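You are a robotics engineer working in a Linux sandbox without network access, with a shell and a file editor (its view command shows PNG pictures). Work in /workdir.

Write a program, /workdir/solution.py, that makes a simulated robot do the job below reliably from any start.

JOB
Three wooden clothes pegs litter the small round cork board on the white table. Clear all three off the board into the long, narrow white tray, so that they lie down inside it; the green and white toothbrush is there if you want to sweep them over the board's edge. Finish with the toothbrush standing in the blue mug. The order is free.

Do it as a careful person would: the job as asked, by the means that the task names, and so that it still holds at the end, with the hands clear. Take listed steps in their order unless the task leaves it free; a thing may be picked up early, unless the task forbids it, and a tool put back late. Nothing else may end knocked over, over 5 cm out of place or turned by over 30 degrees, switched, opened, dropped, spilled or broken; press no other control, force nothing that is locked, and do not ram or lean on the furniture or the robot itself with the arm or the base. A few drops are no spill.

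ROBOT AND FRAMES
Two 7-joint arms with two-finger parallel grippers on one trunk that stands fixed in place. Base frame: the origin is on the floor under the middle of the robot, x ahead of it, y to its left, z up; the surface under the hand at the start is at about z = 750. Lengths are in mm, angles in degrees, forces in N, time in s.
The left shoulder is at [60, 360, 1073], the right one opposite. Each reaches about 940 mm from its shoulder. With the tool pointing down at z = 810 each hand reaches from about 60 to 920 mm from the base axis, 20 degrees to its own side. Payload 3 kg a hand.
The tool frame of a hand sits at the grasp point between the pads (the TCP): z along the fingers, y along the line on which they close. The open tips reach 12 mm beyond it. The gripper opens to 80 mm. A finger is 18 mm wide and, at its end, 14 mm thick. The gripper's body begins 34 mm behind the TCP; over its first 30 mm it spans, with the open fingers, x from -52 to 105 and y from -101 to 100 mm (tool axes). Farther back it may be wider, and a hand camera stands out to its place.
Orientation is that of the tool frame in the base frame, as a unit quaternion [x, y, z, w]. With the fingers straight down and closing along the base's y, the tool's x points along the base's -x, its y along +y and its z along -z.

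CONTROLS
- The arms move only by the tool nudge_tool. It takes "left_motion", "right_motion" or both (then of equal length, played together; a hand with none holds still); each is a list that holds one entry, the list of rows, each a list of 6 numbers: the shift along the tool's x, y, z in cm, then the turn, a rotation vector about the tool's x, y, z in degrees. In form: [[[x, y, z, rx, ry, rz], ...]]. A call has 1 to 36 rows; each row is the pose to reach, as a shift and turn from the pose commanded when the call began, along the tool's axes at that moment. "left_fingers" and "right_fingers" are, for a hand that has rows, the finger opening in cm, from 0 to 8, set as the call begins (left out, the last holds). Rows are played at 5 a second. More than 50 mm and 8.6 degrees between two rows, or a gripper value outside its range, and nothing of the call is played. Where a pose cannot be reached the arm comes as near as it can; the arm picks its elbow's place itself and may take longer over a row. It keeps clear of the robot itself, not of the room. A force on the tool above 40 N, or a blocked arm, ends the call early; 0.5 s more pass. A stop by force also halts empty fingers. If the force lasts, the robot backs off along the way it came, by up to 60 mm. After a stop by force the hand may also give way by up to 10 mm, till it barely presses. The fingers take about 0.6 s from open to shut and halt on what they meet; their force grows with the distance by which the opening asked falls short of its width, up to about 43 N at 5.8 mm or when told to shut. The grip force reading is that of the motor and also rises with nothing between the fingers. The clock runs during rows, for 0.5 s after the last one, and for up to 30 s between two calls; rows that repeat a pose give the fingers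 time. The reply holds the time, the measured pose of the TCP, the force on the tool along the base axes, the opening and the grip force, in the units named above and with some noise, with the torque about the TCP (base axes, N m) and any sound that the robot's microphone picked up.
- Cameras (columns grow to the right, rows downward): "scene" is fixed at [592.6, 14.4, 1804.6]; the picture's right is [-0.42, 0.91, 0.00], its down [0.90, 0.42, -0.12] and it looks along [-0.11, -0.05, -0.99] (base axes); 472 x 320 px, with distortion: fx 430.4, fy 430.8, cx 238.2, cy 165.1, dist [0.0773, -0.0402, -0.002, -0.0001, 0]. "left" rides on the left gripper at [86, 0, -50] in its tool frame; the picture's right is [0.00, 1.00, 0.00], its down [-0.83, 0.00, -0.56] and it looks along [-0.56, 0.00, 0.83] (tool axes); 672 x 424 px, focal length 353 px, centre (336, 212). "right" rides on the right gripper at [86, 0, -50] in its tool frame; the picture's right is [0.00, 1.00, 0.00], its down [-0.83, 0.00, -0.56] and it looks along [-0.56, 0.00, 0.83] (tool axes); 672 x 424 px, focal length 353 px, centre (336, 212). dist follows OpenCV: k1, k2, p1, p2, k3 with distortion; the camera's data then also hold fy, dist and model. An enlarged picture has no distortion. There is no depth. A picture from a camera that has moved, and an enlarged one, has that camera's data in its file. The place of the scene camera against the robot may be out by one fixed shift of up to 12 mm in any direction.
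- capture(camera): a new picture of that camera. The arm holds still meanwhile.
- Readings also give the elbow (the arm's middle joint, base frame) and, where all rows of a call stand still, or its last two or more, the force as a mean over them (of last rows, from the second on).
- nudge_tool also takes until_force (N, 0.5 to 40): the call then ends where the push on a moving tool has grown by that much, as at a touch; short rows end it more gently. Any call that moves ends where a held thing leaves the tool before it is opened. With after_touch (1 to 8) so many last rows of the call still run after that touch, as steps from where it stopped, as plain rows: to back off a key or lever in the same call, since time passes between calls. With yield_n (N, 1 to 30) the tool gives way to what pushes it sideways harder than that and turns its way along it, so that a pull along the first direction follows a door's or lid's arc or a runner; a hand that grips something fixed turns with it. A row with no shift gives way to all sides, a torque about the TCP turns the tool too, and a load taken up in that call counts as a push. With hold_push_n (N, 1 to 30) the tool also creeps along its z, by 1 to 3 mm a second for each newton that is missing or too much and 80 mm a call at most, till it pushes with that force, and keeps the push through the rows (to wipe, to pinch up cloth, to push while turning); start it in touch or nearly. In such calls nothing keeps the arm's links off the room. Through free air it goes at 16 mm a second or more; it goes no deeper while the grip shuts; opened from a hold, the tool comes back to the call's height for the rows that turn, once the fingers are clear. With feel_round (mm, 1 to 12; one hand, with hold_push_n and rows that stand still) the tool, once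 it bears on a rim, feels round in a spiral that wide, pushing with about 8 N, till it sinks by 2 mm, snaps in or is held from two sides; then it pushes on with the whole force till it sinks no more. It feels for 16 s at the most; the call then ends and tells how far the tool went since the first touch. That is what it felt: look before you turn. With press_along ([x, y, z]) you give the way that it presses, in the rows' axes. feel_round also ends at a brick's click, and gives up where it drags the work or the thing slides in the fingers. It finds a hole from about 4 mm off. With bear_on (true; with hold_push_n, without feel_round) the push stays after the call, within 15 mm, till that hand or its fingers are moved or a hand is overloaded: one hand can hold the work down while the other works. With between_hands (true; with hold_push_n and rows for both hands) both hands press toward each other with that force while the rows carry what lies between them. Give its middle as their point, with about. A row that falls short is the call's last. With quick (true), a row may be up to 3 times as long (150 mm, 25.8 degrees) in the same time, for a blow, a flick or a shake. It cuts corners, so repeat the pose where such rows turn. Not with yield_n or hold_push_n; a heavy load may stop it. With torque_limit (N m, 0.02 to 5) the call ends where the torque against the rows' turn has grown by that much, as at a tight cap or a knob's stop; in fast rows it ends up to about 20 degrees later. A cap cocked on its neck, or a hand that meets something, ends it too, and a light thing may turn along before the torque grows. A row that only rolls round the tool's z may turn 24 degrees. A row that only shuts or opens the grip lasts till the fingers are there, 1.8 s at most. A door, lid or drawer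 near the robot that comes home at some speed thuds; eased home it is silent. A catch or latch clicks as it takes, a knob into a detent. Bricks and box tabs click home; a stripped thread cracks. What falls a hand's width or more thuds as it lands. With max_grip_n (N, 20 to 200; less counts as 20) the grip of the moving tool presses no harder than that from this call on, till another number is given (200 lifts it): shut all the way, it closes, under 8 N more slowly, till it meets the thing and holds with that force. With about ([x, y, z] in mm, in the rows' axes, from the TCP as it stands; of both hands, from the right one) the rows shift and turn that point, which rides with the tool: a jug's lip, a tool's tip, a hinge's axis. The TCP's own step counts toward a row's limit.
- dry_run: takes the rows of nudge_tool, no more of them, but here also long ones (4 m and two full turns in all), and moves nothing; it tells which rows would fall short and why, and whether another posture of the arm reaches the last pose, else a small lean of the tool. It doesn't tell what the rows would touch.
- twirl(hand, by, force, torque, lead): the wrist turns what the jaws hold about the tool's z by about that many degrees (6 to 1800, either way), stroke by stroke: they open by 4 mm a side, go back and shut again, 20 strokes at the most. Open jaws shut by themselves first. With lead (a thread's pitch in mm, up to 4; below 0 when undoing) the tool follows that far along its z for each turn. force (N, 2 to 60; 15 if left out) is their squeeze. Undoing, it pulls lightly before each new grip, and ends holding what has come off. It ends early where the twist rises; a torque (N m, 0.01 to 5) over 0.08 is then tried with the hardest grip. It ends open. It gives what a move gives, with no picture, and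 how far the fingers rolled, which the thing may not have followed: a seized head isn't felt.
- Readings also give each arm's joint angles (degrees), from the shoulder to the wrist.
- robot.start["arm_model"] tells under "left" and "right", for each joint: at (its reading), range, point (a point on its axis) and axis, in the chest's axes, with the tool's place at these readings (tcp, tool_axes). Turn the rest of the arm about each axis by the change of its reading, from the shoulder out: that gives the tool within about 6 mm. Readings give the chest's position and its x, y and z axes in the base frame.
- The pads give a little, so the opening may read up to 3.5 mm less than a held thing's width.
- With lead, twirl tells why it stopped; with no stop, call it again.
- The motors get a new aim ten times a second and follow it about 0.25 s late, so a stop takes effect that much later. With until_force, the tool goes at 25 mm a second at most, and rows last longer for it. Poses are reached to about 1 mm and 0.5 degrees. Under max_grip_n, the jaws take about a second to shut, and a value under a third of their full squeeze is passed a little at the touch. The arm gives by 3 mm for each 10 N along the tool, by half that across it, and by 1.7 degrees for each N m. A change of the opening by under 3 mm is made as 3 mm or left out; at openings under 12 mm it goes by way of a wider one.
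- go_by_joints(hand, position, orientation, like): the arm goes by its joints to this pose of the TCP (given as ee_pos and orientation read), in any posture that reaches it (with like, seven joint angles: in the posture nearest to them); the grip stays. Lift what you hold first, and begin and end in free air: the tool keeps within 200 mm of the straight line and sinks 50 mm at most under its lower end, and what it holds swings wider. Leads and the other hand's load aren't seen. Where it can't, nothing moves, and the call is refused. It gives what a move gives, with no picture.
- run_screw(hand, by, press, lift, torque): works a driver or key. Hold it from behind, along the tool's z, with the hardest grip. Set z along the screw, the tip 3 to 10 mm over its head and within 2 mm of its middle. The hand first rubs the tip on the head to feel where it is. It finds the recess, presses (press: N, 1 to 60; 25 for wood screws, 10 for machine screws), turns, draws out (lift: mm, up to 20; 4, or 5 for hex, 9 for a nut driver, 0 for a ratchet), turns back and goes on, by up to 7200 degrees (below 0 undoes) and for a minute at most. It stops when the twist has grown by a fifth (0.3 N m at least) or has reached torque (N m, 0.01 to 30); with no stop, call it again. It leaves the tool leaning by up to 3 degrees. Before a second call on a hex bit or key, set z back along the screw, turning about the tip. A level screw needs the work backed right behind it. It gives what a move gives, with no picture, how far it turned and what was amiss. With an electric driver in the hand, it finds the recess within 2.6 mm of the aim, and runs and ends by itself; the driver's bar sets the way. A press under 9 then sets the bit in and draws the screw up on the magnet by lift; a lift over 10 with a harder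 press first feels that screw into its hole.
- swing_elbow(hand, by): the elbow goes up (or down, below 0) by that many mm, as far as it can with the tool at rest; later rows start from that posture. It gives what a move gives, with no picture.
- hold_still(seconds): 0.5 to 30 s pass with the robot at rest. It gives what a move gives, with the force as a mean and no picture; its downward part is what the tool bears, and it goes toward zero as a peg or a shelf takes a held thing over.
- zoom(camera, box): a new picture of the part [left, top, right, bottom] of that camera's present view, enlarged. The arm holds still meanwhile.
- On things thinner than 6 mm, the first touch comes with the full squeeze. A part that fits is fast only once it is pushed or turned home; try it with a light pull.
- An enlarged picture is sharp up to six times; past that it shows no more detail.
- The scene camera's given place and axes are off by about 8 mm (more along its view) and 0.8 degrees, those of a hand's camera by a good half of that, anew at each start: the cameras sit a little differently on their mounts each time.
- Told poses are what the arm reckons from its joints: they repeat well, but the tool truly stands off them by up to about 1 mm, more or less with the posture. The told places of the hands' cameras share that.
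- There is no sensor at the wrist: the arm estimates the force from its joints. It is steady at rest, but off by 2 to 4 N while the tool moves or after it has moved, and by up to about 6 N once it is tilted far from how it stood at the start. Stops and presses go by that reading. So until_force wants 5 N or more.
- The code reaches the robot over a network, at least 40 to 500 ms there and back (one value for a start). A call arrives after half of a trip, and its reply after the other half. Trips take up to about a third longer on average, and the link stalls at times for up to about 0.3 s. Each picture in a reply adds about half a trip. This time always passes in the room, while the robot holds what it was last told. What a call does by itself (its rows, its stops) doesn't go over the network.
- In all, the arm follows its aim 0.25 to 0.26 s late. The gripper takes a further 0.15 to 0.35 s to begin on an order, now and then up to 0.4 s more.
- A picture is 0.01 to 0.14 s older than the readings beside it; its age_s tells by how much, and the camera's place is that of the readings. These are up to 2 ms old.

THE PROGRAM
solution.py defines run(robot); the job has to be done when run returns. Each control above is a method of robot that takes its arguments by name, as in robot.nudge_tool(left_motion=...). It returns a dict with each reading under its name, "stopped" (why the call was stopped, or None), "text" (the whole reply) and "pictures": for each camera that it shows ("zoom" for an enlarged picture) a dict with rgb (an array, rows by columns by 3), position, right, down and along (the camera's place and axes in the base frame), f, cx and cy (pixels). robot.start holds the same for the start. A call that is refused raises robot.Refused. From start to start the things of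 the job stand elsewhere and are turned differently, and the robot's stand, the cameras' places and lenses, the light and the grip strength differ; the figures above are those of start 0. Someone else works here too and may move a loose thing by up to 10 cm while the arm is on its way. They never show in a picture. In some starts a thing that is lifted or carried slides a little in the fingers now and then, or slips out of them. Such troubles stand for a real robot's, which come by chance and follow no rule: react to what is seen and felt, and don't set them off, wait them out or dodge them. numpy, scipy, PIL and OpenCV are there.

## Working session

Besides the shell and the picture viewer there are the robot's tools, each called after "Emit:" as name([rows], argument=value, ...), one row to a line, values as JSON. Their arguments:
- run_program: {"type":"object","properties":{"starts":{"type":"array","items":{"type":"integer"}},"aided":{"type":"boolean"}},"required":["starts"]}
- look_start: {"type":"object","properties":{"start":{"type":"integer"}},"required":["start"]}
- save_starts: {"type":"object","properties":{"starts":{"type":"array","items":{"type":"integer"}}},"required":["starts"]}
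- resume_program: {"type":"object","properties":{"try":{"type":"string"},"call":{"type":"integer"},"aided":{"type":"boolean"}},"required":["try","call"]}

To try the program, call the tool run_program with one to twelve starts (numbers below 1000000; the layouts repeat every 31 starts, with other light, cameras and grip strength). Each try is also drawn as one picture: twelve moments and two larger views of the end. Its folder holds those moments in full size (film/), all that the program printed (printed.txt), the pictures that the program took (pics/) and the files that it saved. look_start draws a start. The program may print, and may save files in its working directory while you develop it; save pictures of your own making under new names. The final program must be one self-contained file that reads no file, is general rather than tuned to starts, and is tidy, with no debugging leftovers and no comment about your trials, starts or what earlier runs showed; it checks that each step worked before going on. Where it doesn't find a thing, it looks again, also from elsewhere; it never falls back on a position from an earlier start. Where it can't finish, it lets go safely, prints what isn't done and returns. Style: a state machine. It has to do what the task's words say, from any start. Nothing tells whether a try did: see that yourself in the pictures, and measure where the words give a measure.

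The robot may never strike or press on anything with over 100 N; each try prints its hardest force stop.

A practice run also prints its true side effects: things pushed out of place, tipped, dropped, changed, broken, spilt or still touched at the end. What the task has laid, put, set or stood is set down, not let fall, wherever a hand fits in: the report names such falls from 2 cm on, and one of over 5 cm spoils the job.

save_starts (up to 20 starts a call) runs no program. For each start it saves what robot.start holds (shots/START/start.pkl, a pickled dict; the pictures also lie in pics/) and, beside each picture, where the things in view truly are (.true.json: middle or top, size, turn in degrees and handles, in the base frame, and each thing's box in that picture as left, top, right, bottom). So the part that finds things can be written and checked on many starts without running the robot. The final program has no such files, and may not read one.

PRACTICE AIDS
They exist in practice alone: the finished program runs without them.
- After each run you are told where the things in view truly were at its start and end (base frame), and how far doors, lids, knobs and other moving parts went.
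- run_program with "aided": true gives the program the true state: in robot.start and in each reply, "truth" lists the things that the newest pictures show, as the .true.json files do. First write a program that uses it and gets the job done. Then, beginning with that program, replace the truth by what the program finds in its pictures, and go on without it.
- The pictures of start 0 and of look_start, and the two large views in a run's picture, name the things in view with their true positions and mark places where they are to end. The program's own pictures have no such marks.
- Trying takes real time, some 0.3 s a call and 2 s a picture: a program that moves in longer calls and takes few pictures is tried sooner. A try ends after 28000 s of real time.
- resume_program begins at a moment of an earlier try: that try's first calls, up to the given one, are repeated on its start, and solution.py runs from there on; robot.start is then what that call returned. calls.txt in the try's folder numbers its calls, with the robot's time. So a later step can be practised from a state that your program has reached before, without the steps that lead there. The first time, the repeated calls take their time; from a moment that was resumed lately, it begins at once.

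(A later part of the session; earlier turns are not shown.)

```bash
cd /workdir && cat src/a_core.py src/b_camera.py
```

```text
"""Clear the clothes pegs off the cork board into the tray and stand the toothbrush in the mug.

Lengths are in mm and angles in degrees, in the base frame. A pose is [x, y, z, yaw, pitch, roll]
of a tool: with all angles zero the fingers point down and the hand's camera is on the robot's
side; a positive pitch raises the camera's side.
"""
from collections import Counter, namedtuple
from copy import copy
from enum import Enum, auto
from itertools import product

import cv2
import numpy as np
from scipy import ndimage
from scipy.optimize import minimize
from scipy.spatial.transform import Rotation

# Sizes of the things, and the heights at which they rest.
TABLE = 750.0
TRAY_FLOOR, TRAY_RIM, TRAY_HALF_LENGTH, TRAY_HALF_WIDTH = 753.0, 773.0, 111.0, 35.0
BOARD_TOP, BOARD_RADIUS = 779.0, 50.0
PEG_COUNT, PEG_SIZE = 3, np.array([72.0, 12.4, 10.0])
MUG_FLOOR, MUG_RIM, MUG_RADIUS = 758.0, 845.0, 39.0
BRUSH_HALF_LENGTH, BRUSH_AXIS, BRUSH_ON_RIM = 95.0, 754.5, 849.5

# The hand, in its tool frame.
DOWN = np.diag([-1.0, 1.0, -1.0])
CAMERA_AT = np.array([86.4, 0.0, -50.0])
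CAMERA_AXES = np.array([[0, 1, 0], [-0.8268, 0, -0.5625], [-0.5625, 0, 0.8268]]).T
CAMERA_DOWN_PITCH = 34.0
WIDE_OPEN = 80.0
UP = np.array([0.0, 0.0, 1.0, 0.0, 0.0, 0.0])

ROOM_TO_TRAVEL, ROOM_TO_WORK = 15.0, 3.0
TOUCH_FORCE = 7.0


# ---------------------------------------------------------------- geometry

def wrap(angle, middle=0.0):
    """The same angle within half a turn of middle."""
    return (angle - middle + 180.0) % 360.0 - 180.0 + middle


def heading(yaw):
    """Level unit vector(s) at that yaw."""
    a = np.radians(yaw)
    return np.stack([np.cos(a), np.sin(a), np.zeros_like(a)], -1)


def bearing(vector):
    return np.degrees(np.arctan2(vector[..., 1], vector[..., 0]))


def turned(yaw, pitch=0.0, roll=0.0):
    """Rotation matrix (or matrices) from yaw, pitch and roll."""
    angles = np.stack(np.broadcast_arrays(yaw, pitch, roll), -1)
    return Rotation.from_euler('ZYX', angles, degrees=True).as_matrix()


def tool_axes(pose):
    return turned(pose[..., 3], pose[..., 4], pose[..., 5]) @ DOWN


def pose_of(position, axes):
    return np.r_[position, Rotation.from_matrix(axes @ DOWN).as_euler('ZYX', degrees=True)]


def placed(points, pose):
    """Points of the tool frame in the base frame, for one pose or many."""
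    return points @ np.swapaxes(tool_axes(pose), -1, -2) + pose[..., None, :3]


def grid(*values):
    """All combinations of these values, one in each row."""
    return np.stack(np.meshgrid(*values, indexing='ij'), -1).reshape(-1, len(values)).astype(float)


def balls(radius, xs, ys, zs):
    return grid(xs, ys, zs, [radius])


def steps(way, step=40.0, turn=7.0):
    """Closely spaced poses along a list of poses, with a short rest at each corner."""
    poses = []
    for a, b in zip(way[:-1], way[1:]):
        count = max(np.linalg.norm((b - a)[:3]) / step, np.abs((b - a)[3:]).sum() / turn, 1.0)
        poses.extend(np.linspace(a, b, int(np.ceil(count)) + 1))
    return np.array(poses[1:])


HAND_BALLS = np.concatenate([
    balls(8, [-14, 14], np.linspace(-94, 94, 13), [-42, -70, -102]),
    balls(9, [-43], [-10, 10], [-52, -75]),
    balls(11, [81, 97], [-9, 9], [-52, -72]),
    balls(14, [38, 60], [0], [-84]),
    balls(46, [0], [0], [-140, -180, -225]),
    balls(32, [-45, 45], [-45, 45], [-125])])


def finger_points(opening):
    """Points on the tips and edges of both fingers."""
    tip = grid(np.linspace(-8.8, 8.8, 6), np.linspace(0, 14, 5), [12])
    flanks = [(x, y, z) for x in (-8.8, 0, 8.8)
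              for z, thickness in ((5, 14), (-2, 14), (-7, 14), (-11, 19), (-17, 21), (-25, 26))
              for y in (0, thickness)]
    finger = np.r_[tip, flanks] + [0, opening / 2, 0]
    return np.r_[finger, finger * [1, -1, 1]]


class Bar:
    """A long thing: its middle, the yaw of its x axis and how far that axis rises."""

    def __init__(self, centre, yaw, rise=0.0):
        self.centre, self.yaw, self.rise = np.array(centre, float), float(yaw), float(rise)
        self.axes = turned(self.yaw, -self.rise)

    def points(self, own):
        """Points of its own frame in the base frame."""
        return np.asarray(own, float) @ self.axes.T + self.centre

    def own(self, points):
        return (points - self.centre) @ self.axes

    def shift_to(self, other, pose):
        """How a pose has to change to keep its place on this thing if the thing is really at other."""
        return np.r_[other.points(self.own(pose[:3])) - pose[:3], other.yaw - self.yaw, 0, 0]


def gap_between(a, b, own_point):
    """How far apart the same point is on two sightings of one thing."""
    return np.linalg.norm(a.points(own_point) - b.points(own_point))


class Tray(Bar):
    """The tray. In its frame the straight wall is on the +y side and the bowed one on the -y side."""

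    def __init__(self, x, y, yaw):
        super().__init__([x, y, 0.0], yaw)

    @staticmethod
    def bow(x):
        return 0.00195 * x ** 2 - TRAY_HALF_WIDTH

    def depth(self, points):
        """How far points lie inside the line of the rim."""
        x, y, _ = np.moveaxis(self.own(points), -1, 0)
        return np.minimum.reduce([TRAY_HALF_LENGTH - np.abs(x), TRAY_HALF_WIDTH - y, y - self.bow(x)])

    def height(self, points):
        depth = self.depth(points)
        return np.where(depth < -2, TABLE, np.interp(depth, [1.5, 5.0], [TRAY_RIM, TRAY_FLOOR]))


Mug = namedtuple('Mug', 'centre handle_yaw')
# An upright box with rounded corners; a low one is something that the fingers work in and around.
Solid = namedtuple('Solid', 'x y yaw half_x half_y radius bottom top low', defaults=(False,))
TRUNK = Solid(0, 0, 0, 110, 360, 20, 0, 1100)


def distance_to(solids, spheres):
    """The gap between each sphere (x, y, z, radius) and the nearest solid."""
    nearest = np.full(spheres.shape[:-1], np.inf)
    for s in solids:
        cos, sin, _ = heading(s.yaw)
        dx, dy = spheres[..., 0] - s.x, spheres[..., 1] - s.y
        a, b = np.abs(dx * cos + dy * sin) - s.half_x, np.abs(dy * cos - dx * sin) - s.half_y
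        side = np.hypot(np.maximum(a, 0), np.maximum(b, 0)) + np.minimum(np.maximum(a, b), 0) - s.radius
        over = np.maximum(s.bottom - spheres[..., 2], spheres[..., 2] - s.top)
        gap = np.hypot(np.maximum(side, 0), np.maximum(over, 0)) + np.minimum(np.maximum(side, over), 0)
        nearest = np.minimum(nearest, gap)
    return nearest - spheres[..., 3]


# ---------------------------------------------------------------- the arms

class Arm:
    """One arm: its kinematics, its latest readings, its moves and its camera."""

    def __init__(self, robot, side):
        self.robot, self.side = robot, side
        model = robot.start['arm_model'][side]
        chest, chest_axes = np.array(robot.start['chest position']), np.array(robot.start['chest axes'])
        self.zero, self.limits = np.radians(model['at']), np.radians(model['range'])
        self.axes = np.array(model['axis']) @ chest_axes
        self.axes /= np.linalg.norm(self.axes, axis=1, keepdims=True)
        self.pivots = np.array(model['point']) @ chest_axes + chest
        self.tcp = np.array(model['tcp']) @ chest_axes + chest
        self.tool = Rotation.from_matrix((np.array(model['tool_axes']) @ chest_axes).T).as_matrix()
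        self.shoulder = self.pivots[0]
        self.free_roll = np.sign(self.axes[6, 2]) * np.mean(model['range'][6])
        self.rest = np.array([480.0, np.sign(self.shoulder[1]) * 340.0, 1180.0, 0.0, 0.0, 0.0])
        self.pose, self.gripping = np.zeros(6), False
        self.read(robot.start)
        self.first_pose = self.pose
        self.camera = Camera(robot.start['pictures'][side], self.width)

    def read(self, reply):
        axes = Rotation.from_quat(reply[self.side + '_orientation']).as_matrix()
        pose = pose_of(reply[self.side + '_ee_pos'], axes)
        pose[3] = wrap(pose[3], self.pose[3])
        self.pose = pose
        self.joints = np.radians(reply[self.side + '_joint angles'])
        self.width = reply[self.side + '_width']

    def easy_yaw(self, position):
        """The yaw that leaves the wrist the most roll either way at that place."""
        return bearing(position[..., :3] - self.shoulder) + self.free_roll

    def unwound(self, pose):
        """The same pose with its yaw counted so that the wrist can roll there."""
        return np.r_[pose[:3], wrap(pose[3], self.easy_yaw(pose)), pose[4:]]

    def chain(self, joints):
        """The tool's position and axes, and each joint's axis and pivot."""
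        turns = Rotation.from_rotvec(self.axes * (joints - self.zero)[:, None]).as_matrix()
        turn, shift, axes, pivots = np.eye(3), np.zeros(3), [], []
        for axis, pivot, own_turn in zip(self.axes, self.pivots, turns):
            axes.append(turn @ axis)
            pivots.append(turn @ pivot + shift)
            turn = turn @ own_turn
            shift = pivots[-1] - turn @ pivot
        return turn @ self.tcp + shift, turn @ self.tool, np.array(axes), np.array(pivots)

    def solve(self, joints, poses):
        """Yield the joint angles at each pose, with whether the pose is reached in comfort."""
        low, high = self.limits[:, 0] + np.radians(7), self.limits[:, 1] - np.radians(7)
        low[3], low[5] = np.radians(25), np.radians(10)  # the elbow and the wrist stay bent
        low, high = np.minimum(low, joints - 0.02), np.maximum(high, joints + 0.02)
        for pose, wanted in zip(poses, tool_axes(poses)):
            for _ in range(2):
                tcp, tool, axes, pivots = self.chain(joints)
                jacobian = np.r_[np.cross(axes, tcp - pivots).T / 300, axes.T]
                error = np.r_[(pose[:3] - tcp) / 300, Rotation.from_matrix(wanted @ tool.T).as_rotvec()]
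                change = jacobian.T @ np.linalg.solve(jacobian @ jacobian.T + 1e-4 * np.eye(6), error)
                joints = joints + change
            yield joints, np.abs(change).max() < 0.05 and (joints > low).all() and (joints < high).all()

    def follow(self, joints, poses):
        """The joint angles along these poses, or None if one of them is not reached in comfort."""
        track = []
        for joints, reached in self.solve(joints, poses):
            if not reached:
                return None
            track.append(joints)
        return track

    def reaches(self, pose):
        return list(self.solve(self.zero, steps([self.first_pose, pose], 50.0, 10.0)))[-1][1]

    def link_balls(self, joints):
        """Spheres that enclose the arm from the shoulder to the wrist."""
        _, _, axes, pivots = self.chain(joints)
        elbow, wrist = pivots[3], pivots[4]
        middles = np.r_[np.linspace(pivots[0], pivots[2], 4), np.linspace(elbow, wrist, 7),
                        elbow + np.outer([-65, 65], axes[3]), wrist + np.outer([-45, 45], axes[5])]
        return np.c_[middles, np.repeat([70.0, 65.0, 45.0], [11, 2, 2])]

    def solids(self):
        """The arm as it stands, as obstacles for the other one."""
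        hand = np.r_[balls(65, [0], [-70, 0, 70], [-45]), balls(70, [0], [0], [-140, -220]),
                     balls(50, [88], [0], [-60])]
        hand[:, :3] = placed(hand[:, :3], self.pose)
        return [Solid(x, y, 0, 0, 0, r, z - r, z + r)
                for x, y, z, r in np.r_[hand, self.link_balls(self.joints)]]

    def move(self, *way, opening=None, step=40.0, **options):
        """Move through these poses; returns why the move was stopped early, or None."""
        if opening is not None:
            options[self.side + '_fingers'], self.gripping = float(opening) / 10, opening == 0
        poses = steps([self.pose, *way], step)
        while len(poses):
            axes = tool_axes(self.pose)
            turns = Rotation.from_matrix(axes.T @ tool_axes(poses[:36])).as_rotvec(degrees=True)
            count = int(np.argmax(np.r_[np.linalg.norm(turns, axis=1) > 160, True]))
            rows = np.c_[(poses[:count, :3] - self.pose[:3]) @ axes / 10, turns[:count]]
            reply = self.robot.nudge_tool(**{self.side + '_motion': [rows.tolist()]}, **options)
            self.read(reply)
            if reply['stopped']:
                return reply['stopped']
            poses = poses[count:]
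        return None

    def feel(self, *way, step=5.0):
        """Move slowly through these poses until something is touched."""
        self.move(*way, step=step, until_force=TOUCH_FORCE)

    def lower(self, goal, beyond):
        """Sink to goal and that far beyond it, the last part very slowly, until something is touched."""
        self.feel(goal + UP * 6)
        if self.near(goal + UP * 6, 2.5):
            self.feel(goal - UP * beyond, step=1.0)

    def grip(self, opening):
        """Set the fingers and wait for them; if they are stopped, go on a little higher."""
        if self.move(self.pose, self.pose, opening=opening):
            self.move(self.pose + UP, self.pose + UP, opening=opening)

    def near(self, pose, slack=4.0):
        miss = pose - self.pose
        return np.linalg.norm(miss[:3]) < slack and np.abs(miss[3:]).max() < slack

    def look(self):
        self.read(self.robot.hold_still(seconds=0.5))
        return View(self.robot.capture(camera=self.side)['pictures'][self.side], self.camera, self.width)


# A move to goal with the fingers that far open and the spheres of load in hand. A leg of work
# goes straight and lets the fingers near the low things; any other may take a way round.
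Leg = namedtuple('Leg', 'goal opening work load', defaults=(False, None))


class Room:
    """What is known of the things around the robot, and the ways that keep clear of them."""

    def __init__(self, arms):
        self.arms = arms
        self.tray = self.board = self.mug = self.brush = self.table_front = None
        self.pegs, self.bystanders, self.sprayers = [], [], []

    def without(self, peg):
        room = copy(self)
        room.pegs = [other for other in self.pegs if other is not peg]
        return room

    def level_under(self, point):
        """The height of the board, the tray's floor or the table under a point."""
        if np.linalg.norm((point - self.board)[:2]) < BOARD_RADIUS:
            return self.board[2]
        return TRAY_FLOOR if self.tray.depth(point) > 0 else TABLE

    def solids(self, arm=None, brush=True):
        """Everything that this arm must keep clear of."""
        solids = [Solid(600, 0, 0, 2000, 2000, 0, 0, TABLE, True), TRUNK, *self.bystanders]
        for other in self.arms:
            if arm is not None and other is not arm:
                solids += other.solids()
        if self.tray is not None:
            solids.append(Solid(*self.tray.centre[:2], self.tray.yaw, 105, 29, 8, 0, TRAY_RIM, True))
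        if self.board is not None:
            solids.append(Solid(*self.board[:2], 0, 0, 0, BOARD_RADIUS, 0, self.board[2], True))
        for peg in self.pegs:
            top = peg.centre[2] + 6 + 36 * abs(peg.axes[2, 0])
            solids.append(Solid(*peg.centre[:2], peg.yaw, 36, 6, 0, 0, top, True))
        if brush and self.brush is not None:
            for x, y, z in self.brush.points(grid(np.linspace(-85, 85, 8), [0], [3])):
                solids.append(Solid(x, y, 0, 0, 0, 12, 0, z + 9, True))
        if self.mug is not None:
            centre, yaw = self.mug
            solids.append(Solid(*centre[:2], 0, 0, 0, MUG_RADIUS, 0, MUG_RIM))
            solids.append(Solid(*(centre + 50 * heading(yaw))[:2], yaw, 17, 3, 11, 0, MUG_RIM - 10))
        return solids

    def in_sight(self, target, pose):
        """Whether nothing tall stands between target and the camera of a hand at this pose."""
        ray = np.linspace(placed(CAMERA_AT[None], pose)[0], target, 30)[:-1]
        return distance_to([s for s in self.solids() if not s.low], np.c_[ray, np.zeros(len(ray))]).min() > 0

    def clearance(self, arm, poses, leg):
        """The least gap between the hand (with its load) and anything else, at each pose."""
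        solids = self.solids(arm)
        slim = finger_points(leg.opening)[::3]
        slim = np.c_[slim, np.zeros(len(slim))]
        if leg.load is not None:
            slim = np.r_[slim, leg.load]
        gaps = []
        for spheres, obstacles in ((HAND_BALLS, solids),
                                   (slim, [s for s in solids if not (leg.work and s.low)])):
            points = placed(spheres[:, :3], poses)
            radii = np.broadcast_to(spheres[:, 3:], (*points.shape[:-1], 1))
            gaps.append(distance_to(obstacles, np.concatenate([points, radii], -1)).min(-1))
        return np.minimum(*gaps)

    @staticmethod
    def ways(start, leg):
        """Ways from start to the leg's goal, the shortest first."""
        goal = leg.goal
        yield [goal]
        if leg.work:
            return
        bottom, top = sorted((start[2], goal[2]))
        higher = [z for z in (900, 960, 1020, 1080, 1150, 1230) if z > top + 20]
        lower = [z for z in (1080, 1000, 920, bottom) if bottom <= z < top - 20]
        for height in (top, *higher, *lower):
            out, back = start + UP * (height - start[2]), goal + UP * (height - goal[2])
            yield [out, back, goal]
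            yield [back, goal]
            yield [np.r_[out[:4], 0, 0], back, goal]
            yield [out, np.r_[back[:3], out[3:]], back, goal]
            yield [out, np.r_[out[:3], back[3:]], back, goal]
            for x, y in ((480, (out[1] + back[1]) / 2), (420, 0)):
                nearer = np.r_[x, y, height]
                yield [(start + out) / 2, np.r_[nearer, out[3:]], np.r_[nearer, back[3:]], back, goal]
                yield [out, np.r_[nearer, (out[3] + back[3]) / 2, 5, 0], back, goal]

    def route(self, arm, leg, start=None, joints=None):
        """A clear way for this leg and the joint angles at its end, or None."""
        if start is None:
            start, joints = arm.pose, arm.joints
        at_start, at_goal = self.clearance(arm, np.array([start, leg.goal]), leg)
        if at_goal < ROOM_TO_WORK:
            return None
        wanted = min(ROOM_TO_WORK if leg.work else ROOM_TO_TRAVEL, at_start - 1, at_goal - 1)
        best, best_gap = None, min(ROOM_TO_WORK, at_start - 1) - 1e-6
        for way in self.ways(start, leg):
            poses = steps([start, *way], 25.0)
            gap = self.clearance(arm, poses, leg).min()
            track = arm.follow(joints, poses) if gap > best_gap else None
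            if track is None:
                continue
            links = np.array([arm.link_balls(q)[4:] for q in track])
            gap = min(gap, distance_to(self.solids(arm), links).min())
            if gap > best_gap:
                best, best_gap = (way, track[-1]), gap
            if gap >= wanted:
                break
        return best

    def feasible(self, arm, legs):
        """Whether the arm can make these legs one after the other."""
        if any(self.clearance(arm, leg.goal, leg) < ROOM_TO_WORK or not arm.reaches(leg.goal) for leg in legs[::-1]):
            return False
        pose, joints = arm.pose, arm.joints
        for leg in legs:
            found = self.route(arm, leg, pose, joints)
            if found is None:
                return False
            pose, joints = leg.goal, found[1]
        return True


class Relief:
    """A map of heights about a place, a little widened: how low fingers and pegs can go."""
    REACH = 320

    def __init__(self, room, middle):
        self.corner = np.round(middle[:2]) - self.REACH
        x, y = np.mgrid[:2 * self.REACH, :2 * self.REACH] + self.corner[:, None, None]
        points = np.stack([x, y, np.zeros_like(x)], -1)
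        fixed = np.full(x.shape, TABLE)
        if room.tray is not None:
            fixed = room.tray.height(points)
            fixed[np.hypot(x - room.board[0], y - room.board[1]) < BOARD_RADIUS] = room.board[2]
        self.fixed = ndimage.grey_dilation(fixed, footprint=np.hypot(*np.mgrid[-2:3, -2:3]) <= 2)
        self.all = self.fixed.copy()
        for peg in room.pegs:
            top = peg.points(grid(np.arange(-37, 37.1, 0.5), np.arange(-7, 7.1, 0.5), [5]))
            np.maximum.at(self.all, self.cells(top), top[:, 2])

    def cells(self, points):
        cells = np.clip(np.rint(points[..., :2] - self.corner).astype(int), 0, 2 * self.REACH - 1)
        return cells[..., 0], cells[..., 1]

    def lift(self, points, pegs=True):
        """How far each set of points must rise to be clear (below zero: how far it could sink)."""
        return ((self.all if pegs else self.fixed)[self.cells(points)] - points[..., 2]).max(-1)


# ---------------------------------------------------------------- the hand cameras

# The outline of a finger pad as its camera sees it: x, y from the pad's face, and z.
PAD_OUTLINE = np.array([
    (8.9, -0.1, 10.3), (9.2, 9.3, 10.2), (9.5, 9.2, -5.1), (9.1, 7.8, -5.6), (-7.1, 7.6, -5.7),
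    (-7.7, -0.3, -5.2), (-8.5, 0.0, 1.6), (-4.9, 0.1, 1.9), (-8.5, 0.0, 6.2), (-8.9, 0.2, 8.6),
    (-6.7, -0.1, 11.4), (-2.5, -0.1, 12.8), (2.3, 0.3, 11.0), (3.0, 0.0, 12.6), (6.3, -0.2, 12.2)])
FINGER_HULL = np.r_[grid([-10, 10], [-1, 15], [13, -8]), grid([-11, 11], [0, 48], [-50])]


def sample(image, pixels, outside=np.nan):
    """The image's values at pixels (column, row), interpolated."""
    return ndimage.map_coordinates(image, [pixels[..., 1], pixels[..., 0]], order=1, cval=outside)


def calibrate(picture, opening):
    """The shift and turn of a hand camera on its mount, from where it sees the open pads."""
    grey = cv2.GaussianBlur(picture['rgb'].astype(np.float32).mean(2), (0, 0), 0.7) + 20
    points, ahead, sides = [], [], []
    for side in (-1, 1):
        corners = (PAD_OUTLINE + [0, opening / 2, 0]) * [1, side, 1]
        for a, b in zip(corners, np.roll(corners, -1, 0)):
            count = int(np.linalg.norm(b - a))
            if count >= 3:
                points.extend(np.linspace(a, b, count + 1)[1:-1])
                ahead.extend(np.linspace(a, b, count + 1)[2:])
                sides.extend([side] * (count - 1))
    points, ahead = ((np.array(p) - CAMERA_AT) @ CAMERA_AXES for p in (points, ahead))

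    def pixels(seen):
        return seen[..., :2] / seen[..., 2:] * picture['f'] + [picture['cx'] - 0.5, picture['cy'] - 0.5]

    def outline(error):
        return pixels((points - error[:3]) @ Rotation.from_rotvec(error[3:], degrees=True).as_matrix())

    tangents = pixels(ahead) - pixels(points)
    outward = tangents[:, ::-1] * [1, -1] * (np.array(sides) / np.linalg.norm(tangents, axis=1))[:, None]
    shifts = grid(np.arange(-10, 10.1, 0.6), np.arange(-10, 10.1, 0.6), np.arange(-21, 21.1, 1.5))
    at, out = pixels(points[::3] - shifts[:, None]), 3 * outward[::3]
    contrast = np.clip(np.log(sample(grey, at + out) / sample(grey, at - out)), -0.4, 0.4)
    error = np.r_[shifts[np.nan_to_num(contrast, nan=0.1).mean(1).argmax()], 0, 0, 0]
    usual = np.array([8, 8, 12, 0.3, 0.3, 0.3])
    for reach in (5, 3, 2, 2):
        at, offsets = outline(error), np.arange(-reach, reach + 0.01, 0.25)
        line, out = at[:, None] + offsets[:, None] * outward[:, None], 0.75 * outward[:, None]
        edge = np.nan_to_num(sample(grey, line + out) - sample(grey, line - out))
        found = (edge.max(1) > 6) & (edge.argmax(1) % (len(offsets) - 1) > 0)
        peak = np.clip(edge - 0.7 * edge.max(1, keepdims=True), 0, None) + 1e-9
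        miss = (peak * offsets).sum(1) / peak.sum(1)
        slopes = np.stack([((outline(error + d) - at) * outward).sum(1) for d in 1e-3 * np.eye(6)], 1) * 1e3
        weight = found / np.hypot(1, 3 * miss / reach)
        error = error + np.linalg.lstsq(np.r_[slopes * weight[:, None], np.diag(1 / usual)],
                                        np.r_[miss * weight, -error / usual], rcond=None)[0]
    return error if (found & (np.abs(miss) < 1)).mean() > 0.4 else np.zeros(6)


class Camera:
    """A hand camera: how it sits on its mount and what colour it sees grey things in."""

    def __init__(self, picture, opening):
        self.error = calibrate(picture, opening)
        rgb = picture['rgb'].reshape(-1, 3) + 1.0
        self.white = np.median(rgb / rgb.mean(1, keepdims=True), 0).astype(np.float32)


def ramp(values, low, high):
    return np.clip((values - low) / (high - low), 0, 1)


class View:
    """A picture of a hand camera, with the camera's corrected place and maps of what it shows.

    The maps are NaN where the fingers hide the view."""

    def __init__(self, picture, camera, opening):
        told = Rotation.from_matrix(np.stack([picture[k] for k in ('right', 'down', 'along')], 1))
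        self.position = np.array(picture['position']) + told.apply(camera.error[:3])
        self.axes = (told * Rotation.from_rotvec(camera.error[3:], degrees=True)).as_matrix()
        self.focal, self.middle = picture['f'], np.array([picture['cx'], picture['cy']]) - 0.5
        rgb = cv2.GaussianBlur(picture['rgb'] / camera.white, (0, 0), 0.7)
        hidden = np.zeros(rgb.shape[:2], np.uint8)
        for side in (-1, 1):
            finger = (FINGER_HULL + [0, opening / 2, 0]) * [1, side, 1]
            self.paint(hidden, self.pixels(told.apply((finger - CAMERA_AT) @ CAMERA_AXES) + picture['position']), 1)
        rgb[hidden > 0] = np.nan
        floor = 0.08 * np.nanmedian(rgb)
        red, green, blue = np.moveaxis(np.log(rgb + floor), 2, 0)
        self.light = np.log(rgb.mean(2) + floor)
        self.wood = np.log(np.maximum(rgb[..., 0] - rgb[..., 2], 0) + 2 * floor)
        self.orange = ramp(red - blue, 0.2, 0.5) * ramp(red - green, 0.1, 0.2) * ramp(green - blue, 0.05, 0.15)
        self.red = ramp(red - green, 0.3, 0.6) * ramp(blue - green, -0.2, -0.1)
        self.green = ramp(green - np.maximum(red, blue), 0.08, 0.32)
        self.blue = ramp(blue - np.maximum(red, green - 0.2), 0.2, 0.6)
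        self.white = np.where(self.orange + self.green + self.blue < 0.2, self.light, np.nan)

    def pixels(self, points):
        seen = (points - self.position) @ self.axes
        return seen[..., :2] / np.maximum(seen[..., 2:], 1.0) * self.focal + self.middle

    def at(self, name, points):
        """The values of that map at a two-way array of points; NaN where they are out of view."""
        return cv2.remap(getattr(self, name), self.pixels(points).astype(np.float32), None,
                         cv2.INTER_LINEAR, borderValue=np.nan)

    def on_level(self, pixels, z):
        """Where the rays through these pixels meet the level z."""
        rays = np.concatenate([(pixels - self.middle) / self.focal, np.ones_like(pixels[..., :1])], -1)
        rays = rays @ self.axes.T
        return self.position + rays * (z - self.position[2]) / np.minimum(rays[..., 2:], -1e-3)

    def without(self, parts):
        """A copy in which what is green is unknown behind these convex parts, and behind wood or cork."""
        view, hidden = copy(self), (self.orange > 0.5).astype(np.uint8)
        for points in parts:
            ahead = points[(points - self.position) @ self.axes[:, 2] > 10]
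            if len(ahead) > 2:
                self.paint(hidden, self.pixels(ahead), 1)
        view.green = np.where(hidden, np.float32(np.nan), self.green)
        return view

    @staticmethod
    def paint(canvas, pixels, value):
        """Fill the convex hull of these pixels."""
        corners = np.rint(np.clip(pixels, -1500, 1500) * 16).astype(np.int32)
        cv2.fillConvexPoly(canvas, cv2.convexHull(corners), value, shift=4)


def view_pose(target, distance, yaw, pitch=CAMERA_DOWN_PITCH):
    """The pose from which the hand camera has target in the middle of what the fingers leave free."""
    pose = np.array([0.0, 0.0, 0.0, yaw, pitch, 0.0])
    pose[:3] = target - tool_axes(pose) @ (CAMERA_AT + CAMERA_AXES @ [0, -0.12 * distance, distance])
    return pose
```

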